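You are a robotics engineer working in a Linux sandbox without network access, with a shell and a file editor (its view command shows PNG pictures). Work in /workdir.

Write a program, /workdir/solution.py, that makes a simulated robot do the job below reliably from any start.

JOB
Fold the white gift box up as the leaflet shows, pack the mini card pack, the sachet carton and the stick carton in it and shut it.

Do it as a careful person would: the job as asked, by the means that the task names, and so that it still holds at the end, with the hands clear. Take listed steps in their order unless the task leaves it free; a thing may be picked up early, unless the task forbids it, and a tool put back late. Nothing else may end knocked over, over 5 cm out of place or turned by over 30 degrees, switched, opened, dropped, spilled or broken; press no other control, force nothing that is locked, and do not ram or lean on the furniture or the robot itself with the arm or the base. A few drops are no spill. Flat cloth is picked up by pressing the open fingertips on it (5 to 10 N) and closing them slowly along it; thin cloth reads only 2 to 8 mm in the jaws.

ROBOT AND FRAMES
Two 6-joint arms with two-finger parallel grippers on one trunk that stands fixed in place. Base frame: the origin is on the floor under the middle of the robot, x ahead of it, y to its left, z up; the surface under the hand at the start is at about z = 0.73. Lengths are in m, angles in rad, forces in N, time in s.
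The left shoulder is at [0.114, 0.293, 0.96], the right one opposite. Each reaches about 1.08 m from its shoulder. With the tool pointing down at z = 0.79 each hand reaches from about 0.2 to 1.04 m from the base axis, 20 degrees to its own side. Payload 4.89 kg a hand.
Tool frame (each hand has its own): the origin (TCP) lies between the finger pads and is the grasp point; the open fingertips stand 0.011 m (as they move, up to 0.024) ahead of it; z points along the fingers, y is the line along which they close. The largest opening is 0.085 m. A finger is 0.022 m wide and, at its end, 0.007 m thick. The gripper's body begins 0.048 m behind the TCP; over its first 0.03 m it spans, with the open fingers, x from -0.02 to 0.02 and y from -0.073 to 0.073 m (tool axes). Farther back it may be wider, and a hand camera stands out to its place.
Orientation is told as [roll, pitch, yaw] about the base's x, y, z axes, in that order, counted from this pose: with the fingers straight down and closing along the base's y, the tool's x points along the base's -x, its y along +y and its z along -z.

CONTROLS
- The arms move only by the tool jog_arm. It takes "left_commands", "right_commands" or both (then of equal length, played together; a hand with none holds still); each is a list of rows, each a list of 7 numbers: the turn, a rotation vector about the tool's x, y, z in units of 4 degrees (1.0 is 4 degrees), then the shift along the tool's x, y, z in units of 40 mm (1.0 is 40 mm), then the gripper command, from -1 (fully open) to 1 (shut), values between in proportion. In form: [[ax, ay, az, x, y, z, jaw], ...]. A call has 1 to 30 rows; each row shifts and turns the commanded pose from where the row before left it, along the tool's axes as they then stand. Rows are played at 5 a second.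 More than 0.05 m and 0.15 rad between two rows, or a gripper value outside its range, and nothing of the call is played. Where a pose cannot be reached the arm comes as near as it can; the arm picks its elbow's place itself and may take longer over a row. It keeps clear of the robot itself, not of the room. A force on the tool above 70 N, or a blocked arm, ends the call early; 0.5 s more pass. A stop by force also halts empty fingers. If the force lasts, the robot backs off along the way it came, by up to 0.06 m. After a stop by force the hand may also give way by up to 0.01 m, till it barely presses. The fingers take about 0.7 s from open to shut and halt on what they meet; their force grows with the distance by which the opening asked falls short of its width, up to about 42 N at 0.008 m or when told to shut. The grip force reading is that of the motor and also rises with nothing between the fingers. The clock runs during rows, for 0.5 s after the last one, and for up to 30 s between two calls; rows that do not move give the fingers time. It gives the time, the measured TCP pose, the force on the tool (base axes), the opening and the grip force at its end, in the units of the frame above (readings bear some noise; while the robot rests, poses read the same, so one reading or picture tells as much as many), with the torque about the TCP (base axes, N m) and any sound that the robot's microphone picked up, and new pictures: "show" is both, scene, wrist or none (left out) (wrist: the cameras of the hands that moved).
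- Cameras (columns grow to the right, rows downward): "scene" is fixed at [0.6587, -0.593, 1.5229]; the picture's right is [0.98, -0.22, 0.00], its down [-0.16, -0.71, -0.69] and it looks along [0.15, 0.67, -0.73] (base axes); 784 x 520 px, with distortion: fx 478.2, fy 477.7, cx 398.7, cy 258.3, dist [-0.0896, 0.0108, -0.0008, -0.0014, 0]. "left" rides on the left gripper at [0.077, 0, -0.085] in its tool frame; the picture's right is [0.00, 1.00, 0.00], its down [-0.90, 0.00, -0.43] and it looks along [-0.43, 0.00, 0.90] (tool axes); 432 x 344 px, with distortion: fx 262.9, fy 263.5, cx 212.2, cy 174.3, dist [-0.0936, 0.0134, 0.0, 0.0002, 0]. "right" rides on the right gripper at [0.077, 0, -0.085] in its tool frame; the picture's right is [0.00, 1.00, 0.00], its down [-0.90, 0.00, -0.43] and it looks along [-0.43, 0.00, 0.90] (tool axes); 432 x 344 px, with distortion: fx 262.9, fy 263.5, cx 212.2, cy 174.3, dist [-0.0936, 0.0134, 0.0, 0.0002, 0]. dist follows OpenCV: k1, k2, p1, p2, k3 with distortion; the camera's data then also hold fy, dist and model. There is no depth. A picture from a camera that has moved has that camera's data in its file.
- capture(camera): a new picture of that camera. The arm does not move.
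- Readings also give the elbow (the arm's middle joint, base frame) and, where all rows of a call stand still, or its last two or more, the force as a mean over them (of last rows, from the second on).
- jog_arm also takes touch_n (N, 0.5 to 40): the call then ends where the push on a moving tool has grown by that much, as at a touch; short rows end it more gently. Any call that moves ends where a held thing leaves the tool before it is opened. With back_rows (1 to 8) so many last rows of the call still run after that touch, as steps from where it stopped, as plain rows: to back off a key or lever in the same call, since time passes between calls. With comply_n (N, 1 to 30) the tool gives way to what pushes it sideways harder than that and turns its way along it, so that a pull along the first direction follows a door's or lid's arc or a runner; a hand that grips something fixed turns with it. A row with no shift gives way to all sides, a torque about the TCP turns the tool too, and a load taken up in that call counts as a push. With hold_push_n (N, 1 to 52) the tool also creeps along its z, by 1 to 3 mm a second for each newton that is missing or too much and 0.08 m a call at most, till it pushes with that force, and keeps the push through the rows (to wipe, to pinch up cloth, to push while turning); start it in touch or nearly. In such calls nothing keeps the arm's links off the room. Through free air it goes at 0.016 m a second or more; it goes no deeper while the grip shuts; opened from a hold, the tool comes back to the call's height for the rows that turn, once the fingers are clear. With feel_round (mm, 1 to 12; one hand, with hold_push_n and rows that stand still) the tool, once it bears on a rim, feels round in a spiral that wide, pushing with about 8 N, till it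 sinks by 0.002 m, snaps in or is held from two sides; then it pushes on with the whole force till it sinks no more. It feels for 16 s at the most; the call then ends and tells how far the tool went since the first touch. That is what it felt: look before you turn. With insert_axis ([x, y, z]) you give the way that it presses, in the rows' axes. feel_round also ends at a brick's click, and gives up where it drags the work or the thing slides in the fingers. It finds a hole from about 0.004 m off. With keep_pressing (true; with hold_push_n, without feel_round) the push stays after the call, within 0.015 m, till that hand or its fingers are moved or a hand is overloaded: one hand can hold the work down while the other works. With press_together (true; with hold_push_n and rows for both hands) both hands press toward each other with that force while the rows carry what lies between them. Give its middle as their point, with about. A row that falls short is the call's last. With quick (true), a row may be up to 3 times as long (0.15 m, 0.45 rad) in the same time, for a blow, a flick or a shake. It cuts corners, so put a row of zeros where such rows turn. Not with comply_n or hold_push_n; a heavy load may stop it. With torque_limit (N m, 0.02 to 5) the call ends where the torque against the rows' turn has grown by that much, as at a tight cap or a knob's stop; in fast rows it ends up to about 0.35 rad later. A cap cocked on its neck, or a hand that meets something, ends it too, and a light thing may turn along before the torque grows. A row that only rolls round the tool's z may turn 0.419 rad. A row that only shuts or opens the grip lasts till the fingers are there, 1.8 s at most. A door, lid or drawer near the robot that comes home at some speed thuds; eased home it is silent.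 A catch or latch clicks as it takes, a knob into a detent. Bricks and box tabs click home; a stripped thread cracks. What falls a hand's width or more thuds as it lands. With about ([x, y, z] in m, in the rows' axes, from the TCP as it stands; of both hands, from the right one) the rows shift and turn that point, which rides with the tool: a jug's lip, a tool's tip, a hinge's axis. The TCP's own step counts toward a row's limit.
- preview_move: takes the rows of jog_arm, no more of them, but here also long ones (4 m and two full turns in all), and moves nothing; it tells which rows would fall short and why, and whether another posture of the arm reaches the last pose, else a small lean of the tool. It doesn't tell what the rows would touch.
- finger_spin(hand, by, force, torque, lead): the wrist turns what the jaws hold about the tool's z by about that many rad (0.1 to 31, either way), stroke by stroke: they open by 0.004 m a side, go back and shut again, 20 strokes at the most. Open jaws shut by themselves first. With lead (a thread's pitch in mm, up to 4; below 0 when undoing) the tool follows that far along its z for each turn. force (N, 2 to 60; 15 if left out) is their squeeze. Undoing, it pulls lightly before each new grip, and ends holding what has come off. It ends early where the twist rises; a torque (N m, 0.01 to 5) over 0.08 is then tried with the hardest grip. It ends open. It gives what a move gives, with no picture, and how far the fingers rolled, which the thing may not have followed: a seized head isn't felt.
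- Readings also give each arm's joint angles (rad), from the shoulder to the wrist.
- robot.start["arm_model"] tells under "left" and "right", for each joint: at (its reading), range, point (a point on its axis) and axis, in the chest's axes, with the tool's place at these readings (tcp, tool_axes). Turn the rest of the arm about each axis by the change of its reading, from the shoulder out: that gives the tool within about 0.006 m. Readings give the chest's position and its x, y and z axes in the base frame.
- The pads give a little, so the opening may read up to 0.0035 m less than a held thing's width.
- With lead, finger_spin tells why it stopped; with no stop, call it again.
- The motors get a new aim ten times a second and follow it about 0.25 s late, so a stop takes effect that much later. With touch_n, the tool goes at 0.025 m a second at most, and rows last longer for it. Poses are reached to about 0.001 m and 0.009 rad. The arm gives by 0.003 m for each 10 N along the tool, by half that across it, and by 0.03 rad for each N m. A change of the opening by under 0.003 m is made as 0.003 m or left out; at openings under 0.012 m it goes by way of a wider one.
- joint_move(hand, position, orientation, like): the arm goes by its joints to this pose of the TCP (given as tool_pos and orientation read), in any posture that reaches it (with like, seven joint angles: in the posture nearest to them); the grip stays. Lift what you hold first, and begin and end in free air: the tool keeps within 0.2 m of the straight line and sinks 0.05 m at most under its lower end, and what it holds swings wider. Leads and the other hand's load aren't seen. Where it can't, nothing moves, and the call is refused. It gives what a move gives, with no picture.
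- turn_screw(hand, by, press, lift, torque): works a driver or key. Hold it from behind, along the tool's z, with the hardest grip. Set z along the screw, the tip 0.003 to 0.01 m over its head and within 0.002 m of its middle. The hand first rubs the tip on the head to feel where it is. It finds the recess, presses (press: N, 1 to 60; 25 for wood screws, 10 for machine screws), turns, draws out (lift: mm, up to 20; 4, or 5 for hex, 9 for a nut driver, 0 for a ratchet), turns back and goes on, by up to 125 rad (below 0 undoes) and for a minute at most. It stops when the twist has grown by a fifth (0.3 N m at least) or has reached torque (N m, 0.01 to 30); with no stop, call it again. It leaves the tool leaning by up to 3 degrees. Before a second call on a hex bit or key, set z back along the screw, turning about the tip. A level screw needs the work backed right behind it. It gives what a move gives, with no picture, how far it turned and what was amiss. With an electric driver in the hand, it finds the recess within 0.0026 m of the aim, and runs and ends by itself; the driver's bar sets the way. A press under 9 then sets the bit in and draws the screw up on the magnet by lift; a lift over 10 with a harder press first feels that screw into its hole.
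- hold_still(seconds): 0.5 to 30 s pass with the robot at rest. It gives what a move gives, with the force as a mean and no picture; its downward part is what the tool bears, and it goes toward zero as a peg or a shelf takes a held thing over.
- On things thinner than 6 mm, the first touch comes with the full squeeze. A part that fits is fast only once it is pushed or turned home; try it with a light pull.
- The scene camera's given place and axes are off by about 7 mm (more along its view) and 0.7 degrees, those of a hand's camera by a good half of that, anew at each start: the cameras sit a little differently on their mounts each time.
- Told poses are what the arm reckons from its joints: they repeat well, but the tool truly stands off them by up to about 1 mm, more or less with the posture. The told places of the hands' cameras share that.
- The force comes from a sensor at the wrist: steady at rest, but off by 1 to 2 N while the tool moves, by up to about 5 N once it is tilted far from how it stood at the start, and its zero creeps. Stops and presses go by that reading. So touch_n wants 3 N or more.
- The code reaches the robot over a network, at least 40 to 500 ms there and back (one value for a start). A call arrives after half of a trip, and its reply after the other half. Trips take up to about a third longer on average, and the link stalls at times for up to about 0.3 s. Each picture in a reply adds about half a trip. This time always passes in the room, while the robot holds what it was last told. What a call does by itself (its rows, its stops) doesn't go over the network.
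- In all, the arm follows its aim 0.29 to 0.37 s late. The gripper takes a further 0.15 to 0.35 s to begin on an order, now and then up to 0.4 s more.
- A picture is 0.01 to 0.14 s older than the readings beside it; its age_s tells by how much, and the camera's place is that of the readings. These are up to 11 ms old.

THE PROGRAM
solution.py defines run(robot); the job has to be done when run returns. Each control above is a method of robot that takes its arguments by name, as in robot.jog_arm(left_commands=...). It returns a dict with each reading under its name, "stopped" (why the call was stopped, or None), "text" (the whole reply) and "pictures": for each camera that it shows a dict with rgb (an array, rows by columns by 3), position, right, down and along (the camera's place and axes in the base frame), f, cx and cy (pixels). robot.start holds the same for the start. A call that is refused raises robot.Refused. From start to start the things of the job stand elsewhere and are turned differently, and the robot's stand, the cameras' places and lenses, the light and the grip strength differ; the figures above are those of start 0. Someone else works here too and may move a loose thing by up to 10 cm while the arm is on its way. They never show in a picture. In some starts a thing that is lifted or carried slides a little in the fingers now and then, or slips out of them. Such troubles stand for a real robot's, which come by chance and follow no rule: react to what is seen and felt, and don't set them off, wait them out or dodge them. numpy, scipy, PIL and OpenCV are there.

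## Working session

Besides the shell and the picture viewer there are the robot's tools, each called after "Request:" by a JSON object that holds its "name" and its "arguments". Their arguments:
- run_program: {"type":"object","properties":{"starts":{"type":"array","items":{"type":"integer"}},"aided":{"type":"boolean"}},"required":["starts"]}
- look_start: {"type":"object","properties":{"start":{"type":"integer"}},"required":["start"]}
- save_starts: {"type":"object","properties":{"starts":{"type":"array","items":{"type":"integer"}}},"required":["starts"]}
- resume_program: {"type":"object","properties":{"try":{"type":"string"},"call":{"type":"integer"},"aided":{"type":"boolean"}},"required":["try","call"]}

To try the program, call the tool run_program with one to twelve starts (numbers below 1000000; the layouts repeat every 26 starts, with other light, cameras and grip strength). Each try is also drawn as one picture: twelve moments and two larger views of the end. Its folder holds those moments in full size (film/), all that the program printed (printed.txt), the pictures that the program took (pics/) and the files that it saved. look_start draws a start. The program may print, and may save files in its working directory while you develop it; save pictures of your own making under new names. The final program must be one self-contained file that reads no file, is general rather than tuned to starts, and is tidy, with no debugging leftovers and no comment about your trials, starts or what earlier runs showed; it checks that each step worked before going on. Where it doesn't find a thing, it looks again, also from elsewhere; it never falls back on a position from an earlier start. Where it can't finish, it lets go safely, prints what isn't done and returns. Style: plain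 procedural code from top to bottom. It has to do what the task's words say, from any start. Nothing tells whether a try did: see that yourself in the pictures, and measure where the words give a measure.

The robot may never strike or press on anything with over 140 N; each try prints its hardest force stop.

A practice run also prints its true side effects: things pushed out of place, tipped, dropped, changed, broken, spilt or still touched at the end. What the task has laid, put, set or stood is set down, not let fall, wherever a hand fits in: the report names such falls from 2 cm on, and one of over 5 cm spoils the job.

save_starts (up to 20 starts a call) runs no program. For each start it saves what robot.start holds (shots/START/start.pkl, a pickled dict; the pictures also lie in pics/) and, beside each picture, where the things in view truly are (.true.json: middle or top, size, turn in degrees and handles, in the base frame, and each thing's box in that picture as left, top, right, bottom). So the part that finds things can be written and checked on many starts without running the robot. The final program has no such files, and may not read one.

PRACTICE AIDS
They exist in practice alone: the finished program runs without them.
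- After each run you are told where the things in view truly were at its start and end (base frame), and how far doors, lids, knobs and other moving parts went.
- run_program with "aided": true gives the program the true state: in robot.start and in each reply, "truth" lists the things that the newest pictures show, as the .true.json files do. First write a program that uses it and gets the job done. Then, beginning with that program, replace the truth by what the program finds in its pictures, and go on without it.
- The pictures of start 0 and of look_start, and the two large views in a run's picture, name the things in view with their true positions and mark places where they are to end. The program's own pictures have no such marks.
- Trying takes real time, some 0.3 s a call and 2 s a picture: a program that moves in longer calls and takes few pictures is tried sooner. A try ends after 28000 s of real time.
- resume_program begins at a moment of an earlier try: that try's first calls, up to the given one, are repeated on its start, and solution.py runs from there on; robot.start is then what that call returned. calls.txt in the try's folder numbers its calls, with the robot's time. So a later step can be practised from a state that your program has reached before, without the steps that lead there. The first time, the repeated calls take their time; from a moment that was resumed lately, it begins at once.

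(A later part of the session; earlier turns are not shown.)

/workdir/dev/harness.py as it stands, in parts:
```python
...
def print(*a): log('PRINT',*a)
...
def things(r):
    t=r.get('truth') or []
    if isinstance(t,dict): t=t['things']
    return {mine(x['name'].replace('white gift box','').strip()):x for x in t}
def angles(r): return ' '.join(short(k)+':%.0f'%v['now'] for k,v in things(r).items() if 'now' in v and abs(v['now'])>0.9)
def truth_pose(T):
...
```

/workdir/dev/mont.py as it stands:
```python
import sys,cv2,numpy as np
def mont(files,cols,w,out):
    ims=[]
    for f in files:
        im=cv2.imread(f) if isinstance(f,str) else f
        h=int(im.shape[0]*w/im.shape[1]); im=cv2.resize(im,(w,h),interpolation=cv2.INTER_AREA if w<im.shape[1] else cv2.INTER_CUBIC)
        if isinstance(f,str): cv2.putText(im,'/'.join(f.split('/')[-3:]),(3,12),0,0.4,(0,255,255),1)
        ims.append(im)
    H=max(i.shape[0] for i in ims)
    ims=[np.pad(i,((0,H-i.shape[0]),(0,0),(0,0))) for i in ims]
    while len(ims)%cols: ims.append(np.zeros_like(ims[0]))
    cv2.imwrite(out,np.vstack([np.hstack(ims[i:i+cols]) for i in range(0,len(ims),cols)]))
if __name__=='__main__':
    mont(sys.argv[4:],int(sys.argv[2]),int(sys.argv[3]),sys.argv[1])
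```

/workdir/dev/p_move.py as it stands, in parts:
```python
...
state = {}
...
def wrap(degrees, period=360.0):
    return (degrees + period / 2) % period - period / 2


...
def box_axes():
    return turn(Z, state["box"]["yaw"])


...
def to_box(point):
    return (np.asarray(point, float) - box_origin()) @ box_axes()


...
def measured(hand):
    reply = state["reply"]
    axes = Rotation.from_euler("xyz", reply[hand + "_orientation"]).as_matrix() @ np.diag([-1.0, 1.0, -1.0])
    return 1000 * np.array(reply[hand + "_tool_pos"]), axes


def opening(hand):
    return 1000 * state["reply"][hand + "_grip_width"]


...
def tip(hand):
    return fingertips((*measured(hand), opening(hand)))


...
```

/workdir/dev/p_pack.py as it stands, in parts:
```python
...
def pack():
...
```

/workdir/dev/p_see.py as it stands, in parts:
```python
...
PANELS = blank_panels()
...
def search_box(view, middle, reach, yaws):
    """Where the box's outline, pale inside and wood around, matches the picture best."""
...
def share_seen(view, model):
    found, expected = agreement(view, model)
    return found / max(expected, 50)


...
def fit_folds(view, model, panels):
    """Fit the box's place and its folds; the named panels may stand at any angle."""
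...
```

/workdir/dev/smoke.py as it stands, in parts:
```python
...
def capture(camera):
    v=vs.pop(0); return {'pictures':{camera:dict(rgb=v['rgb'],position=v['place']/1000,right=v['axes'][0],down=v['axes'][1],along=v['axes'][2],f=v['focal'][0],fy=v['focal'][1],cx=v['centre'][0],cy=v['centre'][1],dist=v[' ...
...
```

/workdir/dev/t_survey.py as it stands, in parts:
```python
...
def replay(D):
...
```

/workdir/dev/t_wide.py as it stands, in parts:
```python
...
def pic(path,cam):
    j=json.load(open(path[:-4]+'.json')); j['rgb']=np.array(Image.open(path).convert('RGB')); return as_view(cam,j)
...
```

```bash
cd /workdir && cat dev/p_see.py
```

```text
# ---------------------------------------------------------------- the box as a model

def blank_panels():
    """Each panel's parent and flat outline, counterclockwise; its crease joins the last corner to the first."""
    def across(*half):
        return [*half, *[(-x, y) for x, y in half[::-1]]]

    panels = {
        "base": (None, across((SIDE_X, -WALL_Y), (SIDE_X, WALL_Y))),
        "front wall": ("base", across((-102.5, -WALL_Y), (-102.5, -LID_Y))),
        "wall top": ("front wall", across((-98.5, -LID_Y), (-98.5, -LID_Y - STRIP))),
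        "inner wall": ("wall top", across((-98.5, -LID_Y - STRIP), (-95.5, -201.6))),
        "back wall": ("base", across((102.5, WALL_Y), (102.5, LID_Y))),
        "lid": ("back wall", across((WING_X, LID_Y), (WING_X, FLAP_Y))),
        "flap": ("lid", across((93.5, FLAP_Y), (80.5, FLAP_Y + FLAP)))}
    ear = [(157.5, EAR_Y), (157.5, 118), (147, 137.3), (104.5, 137.3), (104.5, EAR_Y)]
    wing = [(WING_X, 146), (104, 147), (116, 154), (130, 171),
            (WING_X + WING, 200), (WING_X + WING, 266), (WING_X, 285)]
    for name, sx in (("near", 1), ("far", -1)):
        side = [(SIDE_X, -EAR_Y), (SIDE_X + WALL, -EAR_Y), (SIDE_X + WALL, EAR_Y), (SIDE_X, EAR_Y)]
        panels[name + " side"] = "base", [(sx * x, y) for x, y in side[::sx]]
        panels[name + " wing"] = "lid", [(sx * x, y) for x, y in wing[::sx]]
        for end, sy in (("front", -1), ("back", 1)):
            panels[f"{name} {end} ear"] = name + " side", [(sx * x, sy * y) for x, y in ear[::sx * sy]]
    return {name: (parent, np.array([(x, y, HALF) for x, y in outline])) for name, (parent, outline) in panels.items()}


PANELS = blank_panels()
# Panels with few edges of their own are judged by those that they carry too.
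WITNESSES = {"near side": ["near side", "near front ear", "near back ear"],
             "far side": ["far side", "far front ear", "far back ear"],
             "front wall": ["front wall", "wall top", "inner wall"], "lid": ["lid", "near wing", "far wing", "flap"],
             "back wall": ["back wall", "lid", "near wing", "far wing", "flap"]}
UNMEASURED = ("wall top", "inner wall")
POSE_DOUBTS = {"x": 20.0, "y": 20.0, "yaw": 5.0}


def panel_frames(model):
    """The turn and shift that take each panel from the flat blank to its place in the base frame."""
    frames = {"base": (turn(Z, model["yaw"]), np.array([model["x"], model["y"], TABLE_Z]))}
    for name, (parent, outline) in list(PANELS.items())[1:]:
        crease = outline[0] - outline[-1]
        fold = turn(crease / np.linalg.norm(crease), model[name])
        axes, shift = frames[parent]
        frames[name] = axes @ fold, axes @ (outline[0] - fold @ outline[0]) + shift
    return frames


def first_panel(frames, eye, points):
    """Along the sight line to each point, the share of the way at which it first meets a panel."""
    first = np.full(len(points), np.inf)
    for name, (axes, shift) in frames.items():
        start, way = (eye - shift) @ axes, (points - eye) @ axes
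        share = (HALF - start[2]) / np.where(np.abs(way[:, 2]) < 1e-6, 1e-6, way[:, 2])
        outline = PANELS[name][1]
        inward = np.cross(Z, np.roll(outline, -1, 0) - outline)
        inside = ((start + share[:, None] * way) @ inward.T > np.sum(outline * inward, 1)).all(1)
        first = np.where(inside & (share > 0), np.minimum(first, share), first)
    return first


def outline_marks():
    """Points along each panel's outline: panel, flat place, way out of the panel, and whether it is on a crease."""
    marks = []
    for name, (_, outline) in PANELS.items():
        for first, second in zip(outline, np.roll(outline, -1, 0)):
            length = np.linalg.norm(second - first)
            along = (second - first) / length
            marks += [(name, first + step * along, np.cross(along, Z)) for step in np.arange(5.0, length - 3, 7.0)]
    names, spots, outward = map(np.array, zip(*marks))
    flat = dict.fromkeys(PANELS, (np.eye(3), 0 * Z))
    return names, spots, outward, first_panel(flat, 1e6 * Z, spots + 2 * outward) < 2


MARKS = outline_marks()
PANEL_OF_MARK = [list(PANELS).index(name) for name in MARKS[0]]


def place_marks(frames, names, spots):
    points = np.zeros(spots.shape)
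    for name, (axes, shift) in frames.items():
        mine = names == name
        points[..., mine, :] = spots[..., mine, :] @ axes.T + shift
    return points


def edge_marks(view, model):
    """The marks that a camera can see: on the box's silhouette, or on a brown cut edge that faces it."""
    frames, eye = panel_frames(model), camera_pose(view, model)[0]
    names, spots, outward, creased = MARKS
    sight = np.array([(eye - frames[name][1]) @ frames[name][0] for name in PANELS])[PANEL_OF_MARK] - spots
    sight /= np.linalg.norm(sight, axis=1, keepdims=True)
    cut = ~creased & (np.sum(sight * outward, 1) > 0.6)
    spots = spots + np.outer(np.sign(sight[:, 2]) * ~cut, HALF * Z)
    points = place_marks(frames, names, np.array([spots, spots + 5 * outward, spots - 4 * outward]))
    shares = first_panel(frames, eye, points.reshape(-1, 3)).reshape(3, -1)
    free = (shares.min(0) > 0.993) & (shares[1] > np.where(creased, 2, 1.04)) & (np.abs(sight[:, 2]) > 0.15)
    broadside = np.abs(np.sum(sight * np.cross(outward, Z), 1)) < 0.8
    shown = np.where(cut, shares[0] > 0.993, free) & broadside & in_sight(view, project(view, points[0], model))
    return names[shown], spots[shown], outward[shown], cut[shown]


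# ---------------------------------------------------------------- seeing

def as_view(camera, picture):
    rgb = picture["rgb"].astype(np.float32)
    shades = cv2.GaussianBlur(np.dstack([rgb[..., 2] - 0.35 * rgb[..., 0], rgb[..., 2]]), (0, 0), 0.6)
    return {"camera": camera, "rgb": rgb, "shades": shades, "white": np.percentile(shades[..., 0], 95),
            "place": 1000 * np.array(picture["position"]),
            "axes": np.array([picture["right"], picture["down"], picture["along"]]),
            "focal": np.array([picture["f"], picture["fy"]]), "centre": np.array([picture["cx"], picture["cy"]]),
            "dist": picture["dist"]}


def snap(camera):
    return as_view(camera, state["robot"].capture(camera=camera)["pictures"][camera])


def camera_pose(view, model):
    """The told place and axes of a camera, corrected by how it sits on its mount."""
    error = np.array([model.get((view["camera"], k), 0.0) for k in range(6)])
    return view["place"] + error[:3] @ view["axes"], turn(error[3:], 1) @ view["axes"]


def project(view, points, model=None):
    place, axes = camera_pose(view, model or state["box"])
    local = (points - place) @ axes.T
    depth = np.maximum(local[..., 2], 1.0)
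    x, y = local[..., 0] / depth, local[..., 1] / depth
    k1, k2, p1, p2, k3 = view["dist"]
    square = x * x + y * y
    scale = 1 + square * (k1 + square * (k2 + square * k3))
    bent = np.stack([x * scale + 2 * p1 * x * y + p2 * (square + 2 * x * x),
                     y * scale + 2 * p2 * x * y + p1 * (square + 2 * y * y)], -1)
    return np.clip(bent * view["focal"] + view["centre"], -1e4, 1e4)


def in_sight(view, pixels):
    """Inside the picture and clear of the open fingers."""
    inside = np.all((pixels > 3) & (pixels < np.array(view["rgb"].shape[1::-1]) - 4), -1)
    x, y = np.moveaxis((pixels - view["centre"]) / view["focal"], -1, 0)
    return inside & ((view["camera"] == "scene") | (y < 0.13) | (np.abs(x) < 0.28))


def sample(image, pixels):
    pixels = pixels.astype(np.float32)
    return cv2.remap(image, pixels[..., 0], pixels[..., 1], cv2.INTER_LINEAR, borderMode=cv2.BORDER_REPLICATE)


def find_edges(view, model, span):
    """Search across each visible edge of the model for the end of the white card or the dark line of a cut."""
    names, spots, outward, cut = edge_marks(view, model)
    if len(names) == 0:
        return names, spots, np.zeros((0, 2)), np.zeros((0, 2)), np.zeros(0), np.zeros(0)
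    steps = np.array([0 * outward, np.cross(outward, Z), outward])
    pixels, ahead, beyond = project(view, place_marks(panel_frames(model), names, spots + steps), model)
    along = (ahead - pixels) / (np.linalg.norm(ahead - pixels, axis=1, keepdims=True) + 1e-9)
    normal = along[:, ::-1] * (1, -1)
    normal *= np.where(np.sum((beyond - pixels) * normal, 1) < 0, -1, 1)[:, None]
    steps = np.arange(-span - 3.5, span + 3.6, 0.5)
    line = pixels[:, None] + steps[:, None] * normal[:, None]
    card, blue = np.moveaxis(sum(sample(view["shades"], line + side * along[:, None]) for side in (-2, 0, 2)) / 3, 2, 0)
    valley = np.sqrt(np.maximum(blue[:, :-12] - blue[:, 6:-6], 0) * np.maximum(blue[:, 12:] - blue[:, 6:-6], 0))
    drop, steps = np.where(cut[:, None], 0.4 * valley, card[:, 4:-8] - card[:, 8:-4]), steps[6:-6]
    best = 1 + np.argmax((drop * np.exp(-0.7 * (steps / span) ** 2))[:, 1:-1], 1)
    before, peak, after = (drop[np.arange(len(best)), best + k] for k in (-1, 0, 1))
    offset = steps[best] + 0.25 * np.clip((after - before) / np.maximum(2 * peak - before - after, 1e-6), -2, 2)
    return names, spots, pixels, normal, offset, np.clip(peak / (0.07 * view["white"]) - 0.5, 0, 1)


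def agreement(view, model, panels=tuple(PANELS), slack=1.5):
    """How many edge points of the named panels the picture bears out, and how many it should show."""
    names, _, _, _, offset, clear = find_edges(view, model, 2 * slack)
    named = np.isin(names, panels)
    return float(np.sum(named * clear * np.exp(-(offset / slack) ** 4))), int(named.sum())


def fit(views, model, doubts, spans=(12, 8, 5, 3, 2.5)):
    """Adjust the model's values named in `doubts`, each within about its doubt, to the edges seen."""
    keys, scale = list(doubts), np.array(list(doubts.values()), float)
    first = np.array([model.get(key, 0.0) for key in keys])
    change = np.zeros(len(keys))

    def changed(amounts):
        return {**model, **dict(zip(keys, first + amounts * scale))}

    for span in spans:
        slopes, misses, weights = [], [], []
        for view in views:
            names, spots, pixels, normal, offset, clear = find_edges(view, changed(change), span)
            nudged = (changed(change + 0.01 * step) for step in np.eye(len(keys)))
            shifts = [project(view, place_marks(panel_frames(other), names, spots), other) - pixels for other in nudged]
            slopes.append(100 * np.sum(shifts * normal, 2).T)
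            misses.append(offset), weights.append(clear)
        slopes, misses, weights = map(np.concatenate, (slopes, misses, weights))
        step = np.zeros(len(keys))
        for spread in np.geomspace(span, span / 5, 6):
            weighted = slopes.T * weights / (1 + ((misses - slopes @ step) / spread) ** 2) ** 2
            step = np.linalg.solve(weighted @ slopes + np.eye(len(keys)), weighted @ misses - change)
        change += step
    return changed(change)


def table_plan(view, middle, direction, half_sizes, cell, height=0.0):
    """The picture laid flat on a level plane; rows run along `direction`. Unseen cells are black."""
    rows, columns = (np.arange(-half, half + cell / 2, cell) for half in half_sizes)
    points = middle * (1, 1, 0) + rows[:, None, None] * unit(direction) + columns[:, None] * unit(direction + 90)
    points[..., 2] = TABLE_Z + height
    pixels = project(view, points)
    return sample(view["rgb"], pixels) * in_sight(view, pixels)[..., None], points


def warmth(rgb):
    """High on wood, low on card, floor and walls."""
    return (rgb[..., 0] - rgb[..., 2]) / (rgb[..., 0] + rgb[..., 2] + 10)


def search_box(view, middle, reach, yaws):
    """Where the box's outline, pale inside and wood around, matches the picture best."""
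    cell, half = 4.0, 90
    rgb, points = table_plan(view, middle, 0, (reach + 300, reach + 300), cell)
    lit = (rgb.min(2) > 0.25 * np.percentile(view["rgb"], 95)) & (np.abs(warmth(rgb)) < 0.5)
    if lit.sum() < 500:
        return state["box"]
    tone = np.clip((warmth(rgb) - np.median(warmth(rgb)[lit])) / 0.15, -1, 1) * lit
    best = -np.inf, None
    for yaw in yaws:
        shape = np.zeros((2 * half + 1, 2 * half + 1), np.uint8)
        for name, (axes, _) in (frames := panel_frames({**state["box"], "x": 0.0, "y": 0.0, "yaw": yaw})).items():
            corners = (PANELS[name][1] @ axes.T + frames[name][1])[:, 1::-1] / cell + half
            cv2.fillConvexPoly(shape, np.round(corners).astype(np.int32), 1)
        ring = cv2.dilate(shape, np.ones((9, 9), np.uint8)) - shape
        rim = shape - cv2.erode(shape, np.ones((9, 9), np.uint8))
        kernel = ring / ring.sum() - 0.7 * rim / rim.sum() - 0.3 * shape / shape.sum()
        score = cv2.filter2D(tone.astype(np.float32), -1, kernel, borderType=cv2.BORDER_CONSTANT)
        score[np.linalg.norm((points - middle)[..., :2], axis=-1) > reach] = -1
        if score.max() > best[0]:
            x, y, _ = points.reshape(-1, 3)[score.argmax()]
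            best = score.max(), {**state["box"], "x": x, "y": y, "yaw": float(yaw)}
    return best[1]


def tint_of(rgb):
    level = np.log(rgb + 6)
    return level[..., ::2] - level[..., 1:2]


def learn_white(view):
    """Take a camera's colour cast from the bare floor of the box."""
    rgb, _ = table_plan(view, box_origin(), 0, (60, 60), 4.0)
    seen = rgb[rgb.min(2) > 50]
    state["white"][view["camera"]] = np.median(tint_of(seen), 0) if len(seen) > 50 else np.zeros(2)


def coloured(view, rgb, name, palest=0.5):
    """The cells that have the hue of the named thing, with at least the share `palest` of its strength."""
    colours = np.array(list(TINTS.values()))
    along = (tint_of(rgb) - state["white"][view["camera"]]) @ colours.T / np.linalg.norm(colours, axis=1)
    mine = (along.argmax(-1) == list(TINTS).index(name)) & (along.max(-1) > palest * np.linalg.norm(TINTS[name]))
    return (mine & (rgb.max(-1) > 28)).astype(np.uint8)


def corners_of(name, yaw):
    return np.array([(sx, sy, 0) for sx in (-0.5, 0.5) for sy in (-0.5, 0.5)]) * (*SIZES[name], 0) @ turn(Z, yaw).T


def fit_item(view, name, spots, raised):
    """Foot and heading of an item, lying `raised` high, whose silhouette encloses the spots, and how badly it fits."""
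    eye = camera_pose(view, state["box"])[0]
    ways = np.array([unit(degrees)[:2] for degrees in range(0, 360, 15)])
    extent = np.percentile(spots @ ways.T, 99.9, axis=0)
    depth = eye[2] - TABLE_Z - ITEM_TOP

    def misses(pose):
        corners = corners_of(name, pose[2])[:, :2] + pose[:2] - eye[:2]
        outline = eye[:2] + np.vstack([corners * depth / (depth - raised + down) for down in (0, ITEM_HEIGHT)])
        return (outline @ ways.T).max(0) - 1.5 - extent

    centre, sides, angle = cv2.minAreaRect(spots.astype(np.float32))
    result = least_squares(misses, [*centre, angle + 90 * (sides[0] < sides[1])], loss="soft_l1")
    return np.array([*result.x[:2], TABLE_Z + raised]), result.x[2], np.abs(result.fun).mean()


def find_item(view, name, middle, reach):
    """The best fit of an item within reach of `middle`, or None.

    It may be pale with glare and split by its label. From close by, its size tells whether it lies on another.
    """
    close, area = reach < 300, np.prod(SIZES[name])
    cell, levels = (1.0, (0.0, ITEM_HEIGHT)) if close else (2.0, (0.0,))
    rgb, points = table_plan(view, middle, 0, (reach, reach), cell, ITEM_TOP)
    nearness = np.exp(-np.sum((points - middle)[..., :2] ** 2, -1) / (0.7 * reach) ** 2)
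    fits = []
    for palest in (0.5, 0.35, 0.22) if close else (0.5, 0.35):
        mask = coloured(view, rgb, name, palest)
        _, labels, sizes, _ = cv2.connectedComponentsWithStats(mask)
        mask *= sizes[labels, cv2.CC_STAT_AREA] * cell ** 2 < 2.5 * area
        solid = cv2.morphologyEx(mask, cv2.MORPH_OPEN, np.ones((3, 3), np.uint8))
        _, labels = cv2.connectedComponents(cv2.dilate(solid, np.ones((16, 16), np.uint8)))
        patch = labels == np.bincount(labels[solid > 0], nearness[solid > 0], minlength=1).argmax()
        if np.sum(solid[patch]) * cell ** 2 > 0.1 * area:
            fits += [fit_item(view, name, points[patch & (mask > 0)][:, :2], raised) for raised in levels]
    found = min(fits, key=lambda one: 1.3 + 1.5 * one[2] if one[0][2] > TABLE_Z else one[2], default=None)
    note("item", None, (name, found, view))
    return found


def find_table_edge(views):
    """Heading into the table and the distance of its near edge from the robot's axis."""
    views = [view for view in views if view["camera"] != "scene"]
    middle, best = box_origin(), None
    directions = state["box"]["yaw"] + 180 + np.arange(-45.0, 45.1, 1.5)
    for cell in (4.0, 1.0):
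        best = (-np.inf,)
        for direction in directions:
            strength = 0.0
            for view in views:
                rgb, points = table_plan(view, middle - 200 * unit(direction), direction, (160, 420), cell)
                seen = rgb.min(2) > 20
                wood = np.clip(warmth(rgb) - np.percentile(warmth(view["rgb"]), 10), 0, 0.15)
                gap = max(2, int(4 / cell))
                inside = points[gap // 2:-gap // 2, 0] @ unit(direction) < view["place"] @ unit(direction)
                rises = np.maximum(wood[gap:] - wood[:-gap], 0) * seen[gap:] * seen[:-gap]
                strength = strength + inside * rises.sum(1) * cell
            if strength.max() > best[0]:
                best = strength.max(), direction, points[strength.argmax() + gap // 2, 0] @ unit(direction)
        directions = best[1] + np.arange(-1.2, 1.3, 0.2)
    note("edge", None, best)
    if best[0] < 15:
        raise Unfinished("the table's edge was not found")
    return wrap(best[1]), best[2]


def find_table_end(views):
    """How far to the left the wood reaches; a wall may stand right behind it."""
    inward, rightward = table_side()
    middle = (state["edge"] + 250) * inward + (box_origin() @ rightward - 700) * rightward
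    levels = []
    for view in views:
        rgb, points = table_plan(view, middle, state["inward"] + 90, (500, 230), 4.0)
        levels.append([np.percentile(row[seen], 75) if seen.sum() > 30 else np.nan
                       for row, seen in zip(warmth(rgb), rgb.min(2) > 20)])
    level = np.fmax.reduce(levels)
    drops = level[:-4] - np.fmax.accumulate(level[::-1])[::-1][4:]
    return -points[np.argmax(np.nan_to_num(drops, nan=0.04)) + 2, 0] @ rightward


def find_tray(views):
    """Points of the tray, as far as the pictures show it beside the box. The arms' caps have its hue but are bright."""
    found = []
    for view in views:
        rgb, points = table_plan(view, box_origin(), 0, (520, 520), 4.0, 8.0)
        dark = rgb.max(2) < 0.75 * np.percentile(view["rgb"], 95)
        mask = cv2.morphologyEx(coloured(view, rgb, "tray") * dark, cv2.MORPH_OPEN, np.ones((3, 3), np.uint8))
        found.append(points[mask > 0])
    points = np.unique(np.concatenate(found), axis=0)
    return points[np.isinf(first_panel(panel_frames(state["box"]), box_origin() + 1e6 * Z, points))]


def look(hand, x, y, camera=0.0, height=230.0, lean=0.0):
    """Take a hand's picture from over a point of the box frame, or from as near to it as the arm reaches."""
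    axes = attitude(camera, camera + 180, lean)
    wrist = to_world((x, y, 0) - 253 * axes[:, 2])
    excess = max(0.0, 1 - np.interp(height, [130, 300], [890, 825]) / stretch(hand, wrist))
    foot = (x, y, 0) + excess * (ARM_BASE[hand] - wrist) @ box_axes() * (1, 1, 0)
    aside = off_wall(hand, foot, axes)
    go_over(hand, foot + height * aside @ Z, aside @ axes, 85)
    return snap(hand)


def mount_doubts(camera):
    share = 2.0 if camera == "scene" else 1.0
    return {(camera, k): share * (4.0 if k < 3 else 0.5) for k in range(6)}


def share_seen(view, model):
    found, expected = agreement(view, model)
    return found / max(expected, 50)


def working_yaw():
    """Square to the table's edge, or with the lid turned away where it would come too near the right shoulder."""
    room = state["edge"] - ARM_BASE["right"] @ table_side()[0]
    return state["inward"] + 180 + np.interp(room, [280, 420], [16, 0])


def crowding(origin, yaw):
    """How many points of the tray the box, folded as far as it is, would come near at this place."""
    frames = panel_frames({**state["box"], "x": origin[0], "y": origin[1], "yaw": yaw})
    corners = np.vstack([PANELS[name][1] @ axes.T + shift for name, (axes, shift) in frames.items()])
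    hull = cv2.convexHull(corners[:, :2].astype(np.float32))
    return sum(cv2.pointPolygonTest(hull, (x, y), True) > -18 for x, y, _ in state["tray"])


def choose_station(inset, leftward, yaw):
    """A place `inset` from the table's edge that both arms reach well and where the box stays clear of the tray."""
    inward, rightward = table_side()
    best = max(np.interp(state["inward"], [-45, 0], [-150, 120]), ELBOW_ROOM - state["left end"]) - leftward
    stations, counts = [], []
    for along in best + np.arange(0, 300, 8.0):
        stations.append((state["edge"] + inset) * inward + along * rightward + TABLE_Z * Z)
        on_the_way = 0.7 * stations[-1] + 0.3 * box_origin()
        counts.append(max(crowding(stations[-1], yaw), crowding(on_the_way, state["box"]["yaw"])))
        if counts[-1] <= 3:
            break
    note("station", None, [inset, along, along - best])
    return stations[np.argmin(counts)]


def survey():
    """Find the blank, the table's edge and the tray, and learn how the cameras sit on their mounts."""
    views = [as_view(camera, state["reply"]["pictures"][camera]) for camera in ("scene", "right")]
    for attempt in range(3):
        guesses = [fit([view], search_box(view, 650 * X, 800, range(0, 360, 5)),
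                       {**POSE_DOUBTS, **mount_doubts(view["camera"])}) for view in views]
        shares = [share_seen(view, guess) for view, guess in zip(views, guesses)]
        note("first", None, shares)
        if max(shares) > 0.55:
            break
        place = np.array([560.0, -420.0 * attempt, TABLE_Z + 380])
        travel("right", [(place, attitude(180 - 25 * attempt), 85)])
        views = [snap("scene"), snap("right")]
    else:
        raise Unfinished("the blank was not found")
    state["box"].update({key: guesses[np.argmax(shares)][key] for key in POSE_DOUBTS})
    overview = views[0]
    for attempt in range(2):
        side = shoulder_side("right")
        views = [look("right", 40, 215, side - 100, 200), look("right", 60, 70, side - 20),
                 look("right", 50, -110, side + 70, 200), snap("scene")]
        state["box"] = search_box(views[1], box_origin(), 130, state["box"]["yaw"] + np.arange(-30, 31, 3))
        doubts = {**POSE_DOUBTS, **mount_doubts("right"), **mount_doubts("scene")}
        state["box"] = fit(views, state["box"], doubts, (14, 12, 8, 5, 3, 2.5))
        note("survey", None, views)
        if min(share_seen(view, state["box"]) for view in views[:3]) > 0.6:
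            break
    else:
        raise Unfinished("the blank could not be measured")
    learn_white(views[1])
    learn_white(overview)
    state["inward"], state["edge"] = find_table_edge(views)
    state["left end"] = find_table_end([overview, views[-1]])
    note("end", None, [state["left end"]])
    state["tray"] = find_tray(views)


def merit(view, model, panels=tuple(PANELS), slack=1.5):
    found, expected = agreement(view, model, panels, slack)
    return 1.5 * found - 0.5 * expected


def fit_folds(view, model, panels):
    """Fit the box's place and its folds; the named panels may stand at any angle."""
    model = fit([view], model, POSE_DOUBTS)
    for name in (name for name in panels if name not in UNMEASURED):
        scores = {angle: merit(view, {**model, name: angle}, WITNESSES.get(name, [name]), 2.0)
                  - 0.02 * abs(angle - model[name])
                  for angle in np.arange(-51.0 if name.endswith(" ear") else 0.0, 118.0, 3.0)}
        model = fit([view], {**model, name: max(scores, key=scores.get)}, {name: 4.0}, (3, 2.5))
    folds = {name: 4.0 for name in PANELS if abs(model[name]) > 3 and name not in UNMEASURED}
    return fit([view], model, {**POSE_DOUBTS, **folds}, (6, 4, 3, 2.5))


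def best_fit(view, panels, guesses):
    """Fit the box from each guess at its folds; the first guess is the likeliest."""
    models = [fit_folds(view, {**state["box"], **guess}, panels) for guess in guesses]
    model = max(models, key=lambda one: merit(view, one) + 8 * (one is models[0]))
    if share_seen(view, model) > 0.65:
        return model
    found = search_box(view, box_origin(), 160, state["box"]["yaw"] + np.arange(-45, 46, 3))
    models = [model] + [fit_folds(view, {**found, **guess}, panels) for guess in guesses]
    return max(models, key=lambda one: share_seen(view, one))


def locate(*panels, y=60.0, hand="right", guesses=({},)):
    """Measure where the box is and how its panels stand, from elsewhere too if need be."""
    for x, side, camera in ((-45, 0, 0), (-10, -40, 60), (-20, 30, -40)):
        view = look(hand, x, y + side, camera, 250, 15)
        model = best_fit(view, panels, guesses)
        note("fit", None, (view, panels, model))
        if share_seen(view, model) > 0.55:
            state["box"] = model
            return
    raise Unfinished("the box was not found again")
```

```bash
cd /workdir && cat dev/p_pack.py; cat dev/t_survey.py; P=runs/085_start7820/pics; python dev/mont.py /tmp/m.png 3 432 $P/196_right.png $P/217_right.png $P/233_right.png $P/247_right.png $P/253_right.png $P/309_right.png $P/311_right.png $P/316_right.png $P/347_right.png
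```

```text
# ---------------------------------------------------------------- packing

def item_camera(hand, middle, yaw, period=180.0):
    """Of the headings along an item, the one nearest to the shoulder, in the box frame."""
    toward = heading(ARM_BASE[hand] - middle)
    return toward + wrap(yaw - toward, period) - state["box"]["yaw"]


def wide_views(hand):
    """Pictures of the table: from the fixed camera, again with the arms out of its way, then from the hand."""
    yield snap("scene")
    for either in ARM_BASE:
        stow(either)
    yield snap("scene")
    for x, y in ((-80, -330), (0, 0), (-220, -200)):
        yield look(hand, x, y, heading(to_box(ARM_BASE[hand]) - (x, y, 0)), 300, -15)


def rough_place(hand, name):
    """Where an item shows in a wide view; a poor fit counts only if no view gives a better one."""
    fits = []
    for view in wide_views(hand):
        found = find_item(view, name, box_origin(), 700)
        if found and found[2] < 16:
            fits.append(found)
            if found[2] < 6:
                break
    if not fits:
        raise Unfinished(f"the {name} was not found")
    return min(fits, key=lambda one: one[2])[0]


def spot_item(hand, name, middle):
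    """Middle and heading of an item, measured from close above it; `middle` is where it was last seen."""
    fits, height = [], 170
    for swing in (0, 0, 0, 35, 35, -35, -35, 0):
        found = find_item(look(hand, *to_box(middle)[:2], shoulder_side(hand) + swing, height), name, middle, 130)
        if not found or found[2] > 16:
            middle, height = rough_place(hand, name), 170
            continue
        beyond = stretch(hand, found[0]) > GRASP_REACH
        if beyond or (height < 170 and np.linalg.norm(found[0] - middle) < 12):
            fits.append(found)
            if found[2] < 2.5:
                break
        middle, height = found[0], 150 if beyond else 100
    if not fits:
        raise Unfinished(f"the {name} could not be measured")
    return min(fits, key=lambda one: one[2])[:2]


def needed_pull(hand, name, middle):
    """The way, in the box frame, that an item has to come before the hand can grasp it."""
    inward = (ARM_BASE[hand] - middle) * (1, 1, 0) / stretch(hand, middle)
    too_far = max(0.0, stretch(hand, middle) - GRASP_REACH)
    too_left = max(0.0, 3.5 * (wall_lean(hand, to_box(middle), attitude()) - 470 / SIZES[name][1]))
    return (too_far * inward + too_left * table_side()[1]) @ box_axes()


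def draw_nearer(hand, name, middle, yaw):
    """Hook a fingertip behind an item that lies too far off to grasp, and draw it closer."""
    way = needed_pull(hand, name, middle)
    side = heading(way) + wrap(yaw - state["box"]["yaw"] - heading(way), 90.0)
    toward = heading(ARM_BASE[hand] - middle) - state["box"]["yaw"]
    half = (corners_of(name, yaw) @ box_axes() @ unit(side)).max()
    lean = np.clip((stretch(hand, middle) + half - 870) / 4.6, 0, 42)
    axes = attitude(toward + wrap(side + 90 - toward, 180.0), toward, lean)
    axes = off_wall(hand, to_box(middle) - (half + 18) * unit(side), axes) @ axes
    start = to_box(middle) - (half + bulge(axes, unit(side)) + 9) * unit(side) + (7 + bulge(axes, Z)) * Z
    pull = 9 + (np.linalg.norm(way) + 10) / np.cos(np.radians(heading(way) - side))
    go_over(hand, start + 25 * Z, axes, height=90)
    move(hand, [at(start, axes)], step=5, touch_n=6)
    move(hand, [shifted(hand, pull * unit(side))], step=10, touch_n=15)
    move(hand, [shifted(hand, 8 * (Z - unit(side)))])
    travel(hand, [rise(hand, 60)])
    note("drawn", hand, None)


def grasp(hand, name, middle, yaw, across, offset):
    """Take an item across its length (0) or width (1), `offset` from its middle; tells whether it is in the fingers."""
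    size = SIZES[name][across]
    toward = heading(ARM_BASE[hand] - middle) - state["box"]["yaw"]
    lean = max(0.0, (stretch(hand, middle) - 905) / 4.6)
    axes = attitude(item_camera(hand, middle, yaw + 90 - 90 * across), toward, lean)
    axes = off_wall(hand, to_box(middle), axes) @ axes
    height = 7.5 + bulge(axes, Z) + 0.3 * size * abs(axes[2, 1])
    place, axes, _ = at(to_box(middle) + offset * unit(heading(axes[:, 0])) + height * Z, axes, size)
    gap = min(85.0, size + 14)
    travel(hand, [(place + 85 * Z, axes, gap)])
    if not move(hand, [(place, axes, gap)], step=5, touch_n=6):
        place = state[hand][0] + 1.5 * Z
        if tip(hand)[2] > to_box(middle)[2] + ITEM_TOP - 2:
            return False
    move(hand, [(place, axes, size - 5)], rest=4)
    note("grasp", hand, None)
    return abs(opening(hand) - size + 0.5) < 2.5


def carry(hand, place, axes):
    """Carry the held item above the box's walls and lower it onto a place; tells whether it got down."""
    gap = state[hand + "_gap"]
    if not move(hand, [rise(hand, 78), (place + 73 * Z, axes, gap)], step=25, rest=1, carrying=True):
        return False
    for _ in range(2):
        move(hand, [(place - 2 * Z, axes, gap)], step=4, carrying=True, touch_n=6)
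        if measured(hand)[0][2] < place[2] + 8:
            break
    return measured(hand)[0][2] < place[2] + 8 + ITEM_HEIGHT


def put_in(hand, name, across, offset):
    """Set the held item down in the box, or else back where it lay. Held by its ends, it has to stay off the sides."""
    place, axes = state[hand]
    camera = item_camera(hand, box_origin(), state["box"]["yaw"] + 90 - 90 * across)
    level = attitude(camera, camera, -np.degrees(np.arcsin(axes[2, 0])))
    x, y = SLOTS[name]
    point = (x if across else np.clip(x, -18, 18), y, 7.0 + bulge(level, Z)) + offset * unit(camera)
    if not carry(hand, *at(point, level, SIZES[name][across])[:2]):
        carry(hand, place, axes)
        raise Unfinished(f"something is in the way of the {name}")
    note("set", hand, None)


def is_packed(name, middle, yaw, slack):
    """Within `slack` of its place in the box, and clear of where the wings and the flap come down."""
    x, y, _ = to_box(middle + corners_of(name, yaw)).T
    astray = np.abs(np.column_stack([x, y]) - SLOTS[name]) - np.divide(SIZES[name], 2)
    return astray.max() < slack and np.abs(x).max() < 90 and -66 < y.min() and y.max() < 78


def pack_items(hand, places):
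    tries = dict.fromkeys(SIZES, 0)

    def turn_of(name):
        """First one that may lie on another, or astray in the box; last one that must be drawn past the others."""
        x, y, raised = to_box(places[name])
        pull = np.linalg.norm(needed_pull(hand, name, places[name]))
        return raised < ITEM_HEIGHT / 2, abs(x) > SIDE_X or abs(y) > WALL_Y, tries[name] // 5, pull, tries[name]

    for _ in range(30):
        name = min(tries, key=turn_of)
        locate(y=20, hand=hand)
        places[name], yaw = spot_item(hand, name, places[name])
        if is_packed(name, places[name], yaw, 9 if tries[name] < 5 else 200):
            del tries[name]
            if not tries:
                return
        elif name == min(tries, key=turn_of):
            try:
                if needed_pull(hand, name, places[name]).any():
                    draw_nearer(hand, name, places[name], yaw)
                else:
                    grips = [grip for grip in GRIPS if SIZES[name][grip[0]] < 82]
                    grip = grips[tries[name] % len(grips)]
                    tries[name] += 1
                    if not grasp(hand, name, places[name], yaw, *grip):
                        raise Unfinished(f"the {name} is not in the fingers")
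                    put_in(hand, name, *grip)
            except Unfinished as trouble:
                print("Trouble:", trouble)
            places[name] = to_world((*tip(hand)[:2], ITEM_HEIGHT))
            move(hand, [shifted(hand, 0 * Z, min(85.0, state[hand + "_gap"] + 13))], rest=3)
    raise Unfinished("not packed: " + ", ".join(tries))


def pack():
    places = {name: rough_place("right", name) for name in SIZES}
    hand = min(ARM_BASE, key=lambda name: stretch(name, places["mini card pack"]) + stretch(name, box_origin()))
    stow("left" if hand == "right" else "right")
    if hand == "left":
        views = [look(hand, 0, 20, camera, height) for camera, height in ((0, 230), (-70, 150))]
        state["box"] = fit(views, state["box"], mount_doubts(hand))
        learn_white(views[0])
        note("survey", None, views)
    pack_items(hand, places)
    if hand == "left":
        stow(hand)
"t_survey run_dir: replay the survey from a run's pictures"
import sys; D=sys.argv[1]; sys.argv=['x']
s=open('/workdir/dev/t_wide.py').read(); exec(s[:s.index('SRC=')])
exec(open('/workdir/dev/p_run.py').read())
def replay(D):
    ps=sorted(glob.glob(D+'/pics/*.png')); first={c:[p for p in ps if p.endswith(f'000_{c}.png')][0] for c in('scene','right')}
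    rest=[p for p in ps if '/000_' not in p]
    def raw(p):
        j=json.load(open(p[:-4]+'.json')); j['rgb']=np.array(Image.open(p).convert('RGB')); return j
    def nxt(cam,*a):
        p=rest.pop(0); assert cam in p[-10:],(cam,p); return pic(p,cam)
    globals().update(look=nxt,snap=nxt,travel=lambda *a:None)
    state.clear(); state.update(reply={'pictures':{c:raw(p) for c,p in first.items()}},inward=0.,station=None,white={},box=dict.fromkeys(['x','y','yaw',*PANELS],0.))
    survey()
if __name__=='__main__' and D!='-':
    def note(k,h=None,x=None):
        if k in('first','edge','end','station'): print(k,x)
        if k=='survey': globals()['V']=x
    replay(D); print({k:state[k] for k in('inward','edge','left end')},box_origin(),state['box']['yaw'],len(state['tray']))
    print(choose_station(100,0,state['box']['yaw']))
```

View /tmp/m.png

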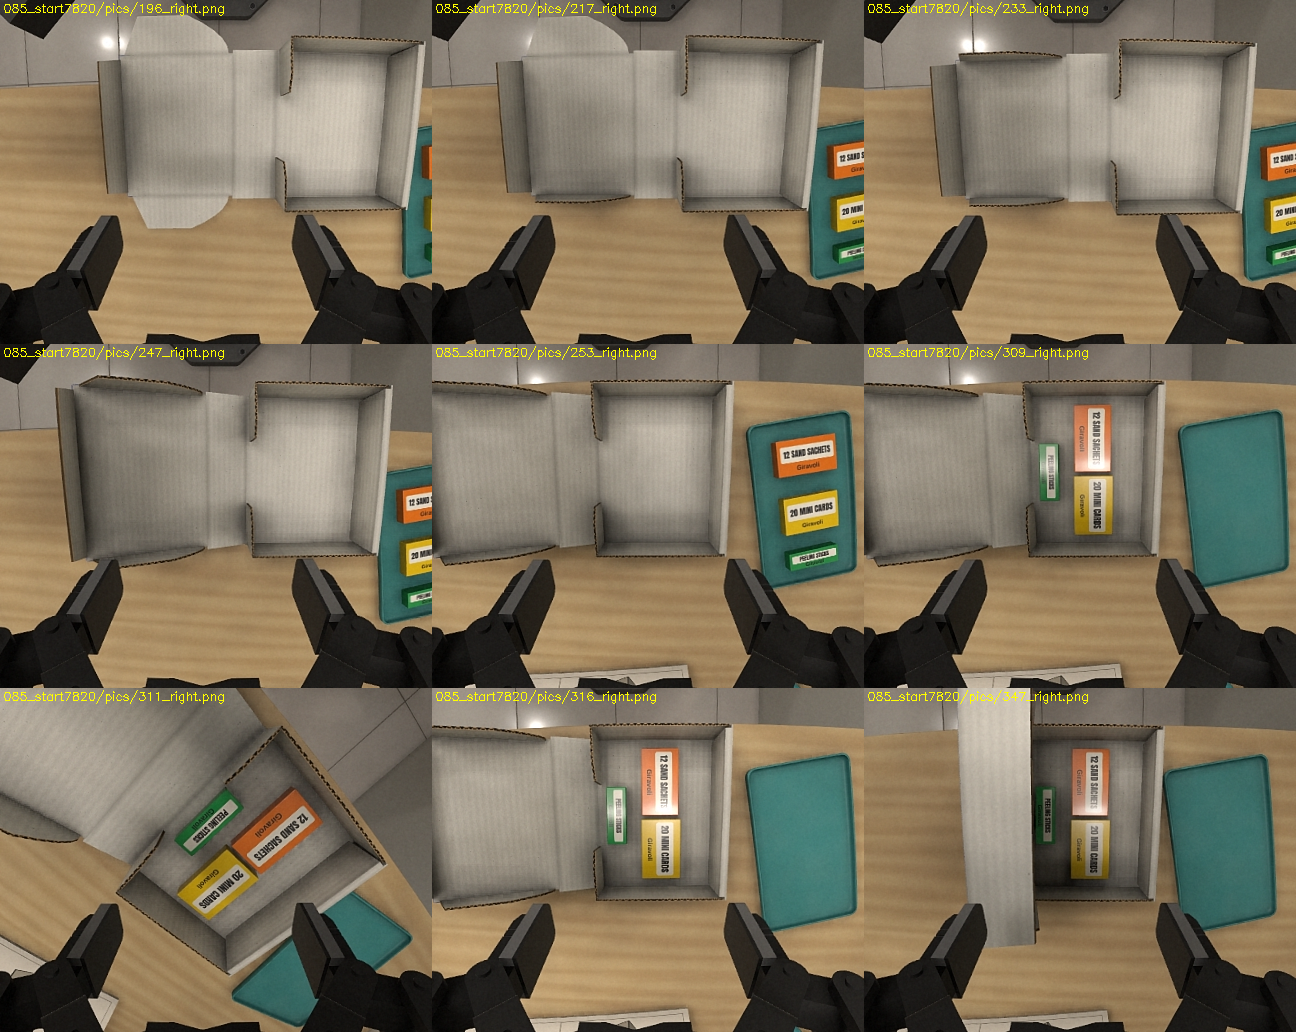

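```bash
cd /workdir && cat > dev/t_state.py <<'EOF'
"t_state run_dir call_no [x y yaw]: rebuild the state before shut_box from an unaided run's pictures -> run_dir/pack.pkl"
import sys,pickle
D_,CALL=sys.argv[1],int(sys.argv[2]); sys.argv=['x','-']
exec(open('/workdir/dev/t_survey.py').read())
def note(*a): pass
replay(D_)
ps=sorted(glob.glob(D_+'/pics/*_right.png'))
v=pic(ps[-2],'right')
b=state['box']
for k in PANELS:
    if k.endswith('side'): b[k]=88.
    if k.endswith('ear'): b[k]=90.
b.update({'front wall':90.,'wall top':86.,'inner wall':94.,'flap':72.,'near wing':95.,'far wing':95.,'back wall':22.})
mid=v['place']+v['axes'][2]*(v['place'][2]-730)/-v['axes'][2][2]
f=search_box(v,mid,200,state['inward']+180+np.arange(-20,21,3))
m=fit_folds(v,f,[]); m=fit_folds(v,m,['back wall','flap'])
print({k:round(float(x),1) for k,x in m.items() if isinstance(k,str)},share_seen(v,m))
state['box']=m; state['station']=None
t=[float(l.split()[1]) for l in open(D_+'/calls.txt') if int(l.split()[0])==CALL][0]
pickle.dump((t,{k:x for k,x in state.items() if k not in('robot','reply')}),open(D_+'/pack.pkl','wb'))
EOF
python dev/t_state.py runs/085_start7820 267 && dev/mk shut_box 85 pack s=7820 v=1; grep -l "lid flap" -r runs/07*/printed.txt | head -3; grep -h "fl:" runs/076_start*/log.txt | head -30
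```

```text
{'x': 562.4, 'y': -414.1, 'yaw': 134.7, 'base': 0.0, 'front wall': 89.2, 'wall top': 86.0, 'inner wall': 94.0, 'back wall': 20.5, 'lid': 0.0, 'flap': 72.0, 'near side': 89.2, 'near wing': 93.1, 'near front ear': 90.0, 'near back ear': 92.1, 'far side': 89.9, 'far wing': 92.6, 'far front ear': 90.0, 'far back ear': 87.9} 0.938063864464465
resume 085_start7820 ['267', '741.5', 's', 'capture']
 fit10 t459 moved [0.5 0.3] 0.5 sh0.90 err [ 1.  -0.1] -0.2 fl:77/78
fl:79 wt:87 fw:90 ns:89 fwg:96 nw:95 fs:90
 fit10 t443 moved [-0.6 -0.3] 0.3 sh0.92 err [ 0.2 -1.9] 0.1 fl:78/78
fl:78 wt:86 fw:90 iw:94 ns:90 fwg:96 nw:96 fs:90
 fit10 t455 moved [-1.4 -1.5] 0.1 sh0.91 err [ 0.7 -1. ] 0.1 fl:78/78
fl:78 nw:96 wt:88 fw:90 fs:90
 fit11 t473 moved [-0.4  0.3] 0.0 sh0.83 err [1.4 0.4] 0.1 fl:78/78
fl:79 wt:89 nw:95 fw:90 fs:90
 fit12 t472 moved [0.9 0.4] 0.4 sh0.88 err [ 2.2 -0. ] 0.2 fl:78/78
fl:78 wt:83 fwg:96 fw:90 iw:96 nw:94 ns:89 fs:89 bw:23
 fit11 t441 moved [ 0.9 -0. ] 0.3 sh0.85 err [-0.1 -0.9] -0.2 fl:77/78
fl:78 wt:86 fw:90 iw:93 ns:90 fwg:94 nw:95 fs:90
 fit10 t443 moved [-0.3 -0.5] 0.2 sh0.92 err [ 1. -0.] 0.1 fl:77/78
wt:91 fw:90 iw:88 nw:95 fl:78 nfe:90 fs:90
```

Request:
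{"name": "resume_program", "arguments": {"try": "085_start7820", "call": 267, "aided": true}}

```text
start 7820: the program ran to its end; ended at 823 s after 47 calls; force stops 0; side effects: none; picture: runs/086_start7820/film.png
truly, at the start (base frame, m): white gift box middle [0.515, -0.587, 0.731], turned 153.0 degrees; mini card pack middle [0.755, -0.301, 0.742], turned 55.0 degrees; white gift box inside top [0.514, -0.588, 0.733], turned 153.0 degrees; sachet carton middle [0.689, -0.255, 0.742], turned 54.0 degrees; stick carton middle [0.81, -0.339, 0.742], turned 56.0 degrees; white gift box right side middle [0.399, -0.527, 0.731], turned to 0.0 degrees (shut 90.0, open 0.0); white gift box right back ear middle [0.35, -0.622, 0.731], turned to 0.0 degrees (shut 90.0, open 0.0); white gift box back wall middle [0.464, -0.685, 0.731], turned to -0.0 degrees (shut 90.0, open 0.0); white gift box right front ear middle [0.449, -0.431, 0.731], turned to -0.0 degrees (shut 90.0, open 0.0); white gift box right lid wing middle [0.308, -0.727, 0.731], turned to 0.0 degrees (shut 90.0, open 0.0); white gift box front wall middle [0.566, -0.488, 0.731], turned to -0.0 degrees (shut 90.0, open 0.0); white gift box lid middle [0.415, -0.779, 0.731], turned to 0.0 degrees (shut 90.0, open 0.0); white gift box wall top middle [0.581, -0.46, 0.731], turned to -0.0 degrees (shut 90.0, open 0.0); white gift box left side middle [0.631, -0.647, 0.731], turned to 0.0 degrees (shut 90.0, open 0.0); white gift box left back ear middle [0.581, -0.742, 0.731], turned to 0.0 degrees (shut 90.0, open 0.0); white gift box inner wall middle [0.596, -0.431, 0.731], turned to -0.0 degrees (shut 90.0, open 0.0)
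truly, at the end (base frame, m): white gift box middle [0.567, -0.41, 0.731], turned 135.0 degrees; sachet carton middle [0.539, -0.377, 0.741], turned -45.0 degrees; stick carton middle [0.528, -0.449, 0.741], turned -45.0 degrees; white gift box lid middle [0.562, -0.415, 0.79], turned to 91.9 degrees (shut 90.0, open 0.0); white gift box wall top middle [0.623, -0.354, 0.789], turned to 90.8 degrees (shut 90.0, open 0.0); white gift box left lid wing middle [0.632, -0.479, 0.768], turned to 95.3 degrees (shut 90.0, open 0.0); white gift box left side middle [0.639, -0.482, 0.761], turned to 89.7 degrees (shut 90.0, open 0.0); white gift box lid flap middle [0.617, -0.36, 0.766], turned to 87.9 degrees (shut 90.0, open 0.0); white gift box back wall middle [0.509, -0.468, 0.761], turned to 87.9 degrees (shut 90.0, open 0.0); white gift box inner wall middle [0.62, -0.357, 0.761], turned to 88.5 degrees (shut 90.0, open 0.0); white gift box front wall middle [0.625, -0.352, 0.761], turned to 89.5 degrees (shut 90.0, open 0.0); white gift box right lid wing middle [0.498, -0.345, 0.768], turned to 95.5 degrees (shut 90.0, open 0.0); white gift box right front ear middle [0.572, -0.303, 0.761], turned to 89.6 degrees (shut 90.0, open 0.0); white gift box right side middle [0.495, -0.338, 0.761], turned to 89.4 degrees (shut 90.0, open 0.0); gift tray middle [0.745, -0.294, 0.736], turned 55.0 degrees; box leaflet middle [0.754, -0.821, 0.863], turned -130.0 degrees
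truly, parts that move: white gift box right side turns from 90 (shut) to 0 (open) degrees: 0 at the start, 0 to 149.3 on the way, 89.4 at the end; white gift box right back ear turns from 90 (shut) to 0 (open) degrees: 0 at the start, -37.4 to 158.7 on the way, 89.9 at the end; white gift box back wall turns from 90 (shut) to 0 (open) degrees: -0 at the start, -0.2 to 90.4 on the way, 87.9 at the end; white gift box right front ear turns from 90 (shut) to 0 (open) degrees: -0 at the start, -37.5 to 155.7 on the way, 89.6 at the end; white gift box right lid wing turns from 90 (shut) to 0 (open) degrees: 0 at the start, 0 to 162.1 on the way, 95.5 at the end; white gift box front wall turns from 90 (shut) to 0 (open) degrees: -0 at the start, -0 to 90.5 on the way, 89.5 at the end; white gift box lid turns from 90 (shut) to 0 (open) degrees: 0 at the start, -0.4 to 91.9 on the way, 91.9 at the end; white gift box wall top turns from 90 (shut) to 0 (open) degrees: -0 at the start, -0 to 97.7 on the way, 90.8 at the end
```

```bash
cd /workdir && cat runs/086_start7820/log.txt; echo; sed -n '/== shut_box/,$p' runs/076_start54/log.txt
```

```text
== shut_box t742 09:35:36 cpu1
 fit1 t744 moved [0.2 0.2] -0.0 sh0.93 err [0.6 0.7] -0.3 iw:94/89
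pin l t757 [ 70. -74.  68.] e [0. 0. 0.] F [ 6.  2. 24.] w0.0 
lift r t769 [ 45. 135. 177.] e [0.2 0.6 0.3] F [ 0.  1. -1.] w70.5 nfe:90 l:8 wt:91 fl:79 nw:96 fw:90 iw:89 ns:89 fwg:95 ffe:90 nbe:92
over r t775 [ 45.  18. 130.] e [ 0.3  0.8 -0.1] F [-1.  2. -0.] w70.5 nfe:90 l:48 nw:96 wt:91 fl:79 fw:90 iw:89 ns:89 nbe:92 bw:90 fwg:95
fork r t781 [45. 61. 74.] e [0.3 1.1 0.7] F [ 0.  0. -0.] w70.5 nfe:90 nbe:92 bw:90 l:46 nw:96 wt:91 fw:90 iw:89 ns:89 fl:79 fbe:90
fork r t785 [45. 57. 67.] e [-0.3  1.2  0.3] F [-0. -0.  2.] w70.8 nbe:92 bw:90 fl:79 l:57 wt:91 nw:96 nfe:90 ns:89 fw:90 iw:88 fbe:90
flap l t787 [ 47. -74.  89.] e [-0.1 -1.   0.4] F [-1. -1.  1.] w0.0 nbe:92 fl:110 bw:90 wt:91 nfe:90 l:58 nw:96 iw:88 fw:90 ns:89 fbe:90
tuck l t790 [ 47. -73.  80.] e [ 0.2 -0.5  0.8] F [-0. -1.  2.] w0.0 nbe:92 fl:114 bw:89 nfe:90 wt:91 l:65 nw:96 iw:88 fw:90 ns:89 fbe:90
tuck l t792 [ 47. -75.  74.] e [-0.1 -1.   0.5] F [ 1. -1.  1.] w0.0 nbe:92 nfe:90 fl:112 bw:90 wt:91 l:67 fw:90 iw:88 nw:96 ns:89 fbe:90
tuck l t795 [ 47. -77.  72.] e [-0.  -0.8  0.9] F [-0. -1.  0.] w0.0 nbe:92 nfe:90 fl:111 bw:90 wt:91 l:69 fw:90 iw:88 nw:96 ns:89 fbe:90
tuck l t797 [ 47. -80.  71.] e [-0.  -0.4  0.3] F [-0. -1.  0.] w0.0 nbe:92 nfe:90 bw:89 fl:107 wt:91 l:72 fw:90 iw:88 nw:96 ns:89 fbe:90
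tuck l t800 [ 46. -83.  69.] e [-0.6 -0.6  0.1] F [-0. -1. -0.] w0.0 nbe:92 nfe:90 bw:90 fl:101 wt:91 l:76 fw:90 iw:88 nw:96 ns:89 fbe:90
off l t802 [  87. -128.  110.] e [ 0.2 -0.7  0.2] F [-0.  0. -0.] w0.0 nbe:92 bw:89 l:77 nw:96 ns:89 nfe:90 fbe:90 fl:97 wt:91 fw:90 iw:88
down r t805 [45. 53. 42.] e [-0.5  0.9  0.7] F [-0.  0.  2.] w70.8 nbe:92 bw:89 l:92 nw:96 ns:89 nfe:90 fbe:90 wt:91 fl:89 fw:90 iw:88
free r t814 [ 45.  61. 226.] e [0. 0. 0.] F [0. 0. 0.] w70.5 nfe:90 wt:91 fw:90 fl:88 iw:88 nw:96 ns:89 l:92 ffe:90 nbe:90
 fit2 t821 moved [-0.8 -1.1] 0.3 sh0.97 err [-0.  5.] 0.0 iw:94/88 bw:92/88 l:87/92 fl:72/88
 item mini r none 3
 item sach r none 4
 item stic r none 5
DONE t823 09:36:21
```

```bash
cd /workdir && cat > dev/extra.py <<'EOF'

def probe():
    for h in('left','right'):
        state[h]=measured(h); log(h,tip(h),'F',np.array(state['reply'][h+'_force'])@box_axes(),'w',opening(h))
    for c in('scene','right','left'):
        r=state['robot'].capture(camera=c); T=things(r); p=truth_pose(T)
        log(c,angles(r), p and (to_box(p[0]),wrap(p[1]-state['box']['yaw'])))
EOF
dev/mk probe 85 pack s=7820 v=1
```

```text
resume 085_start7820 ['267', '741.5', 's', 'capture']
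```

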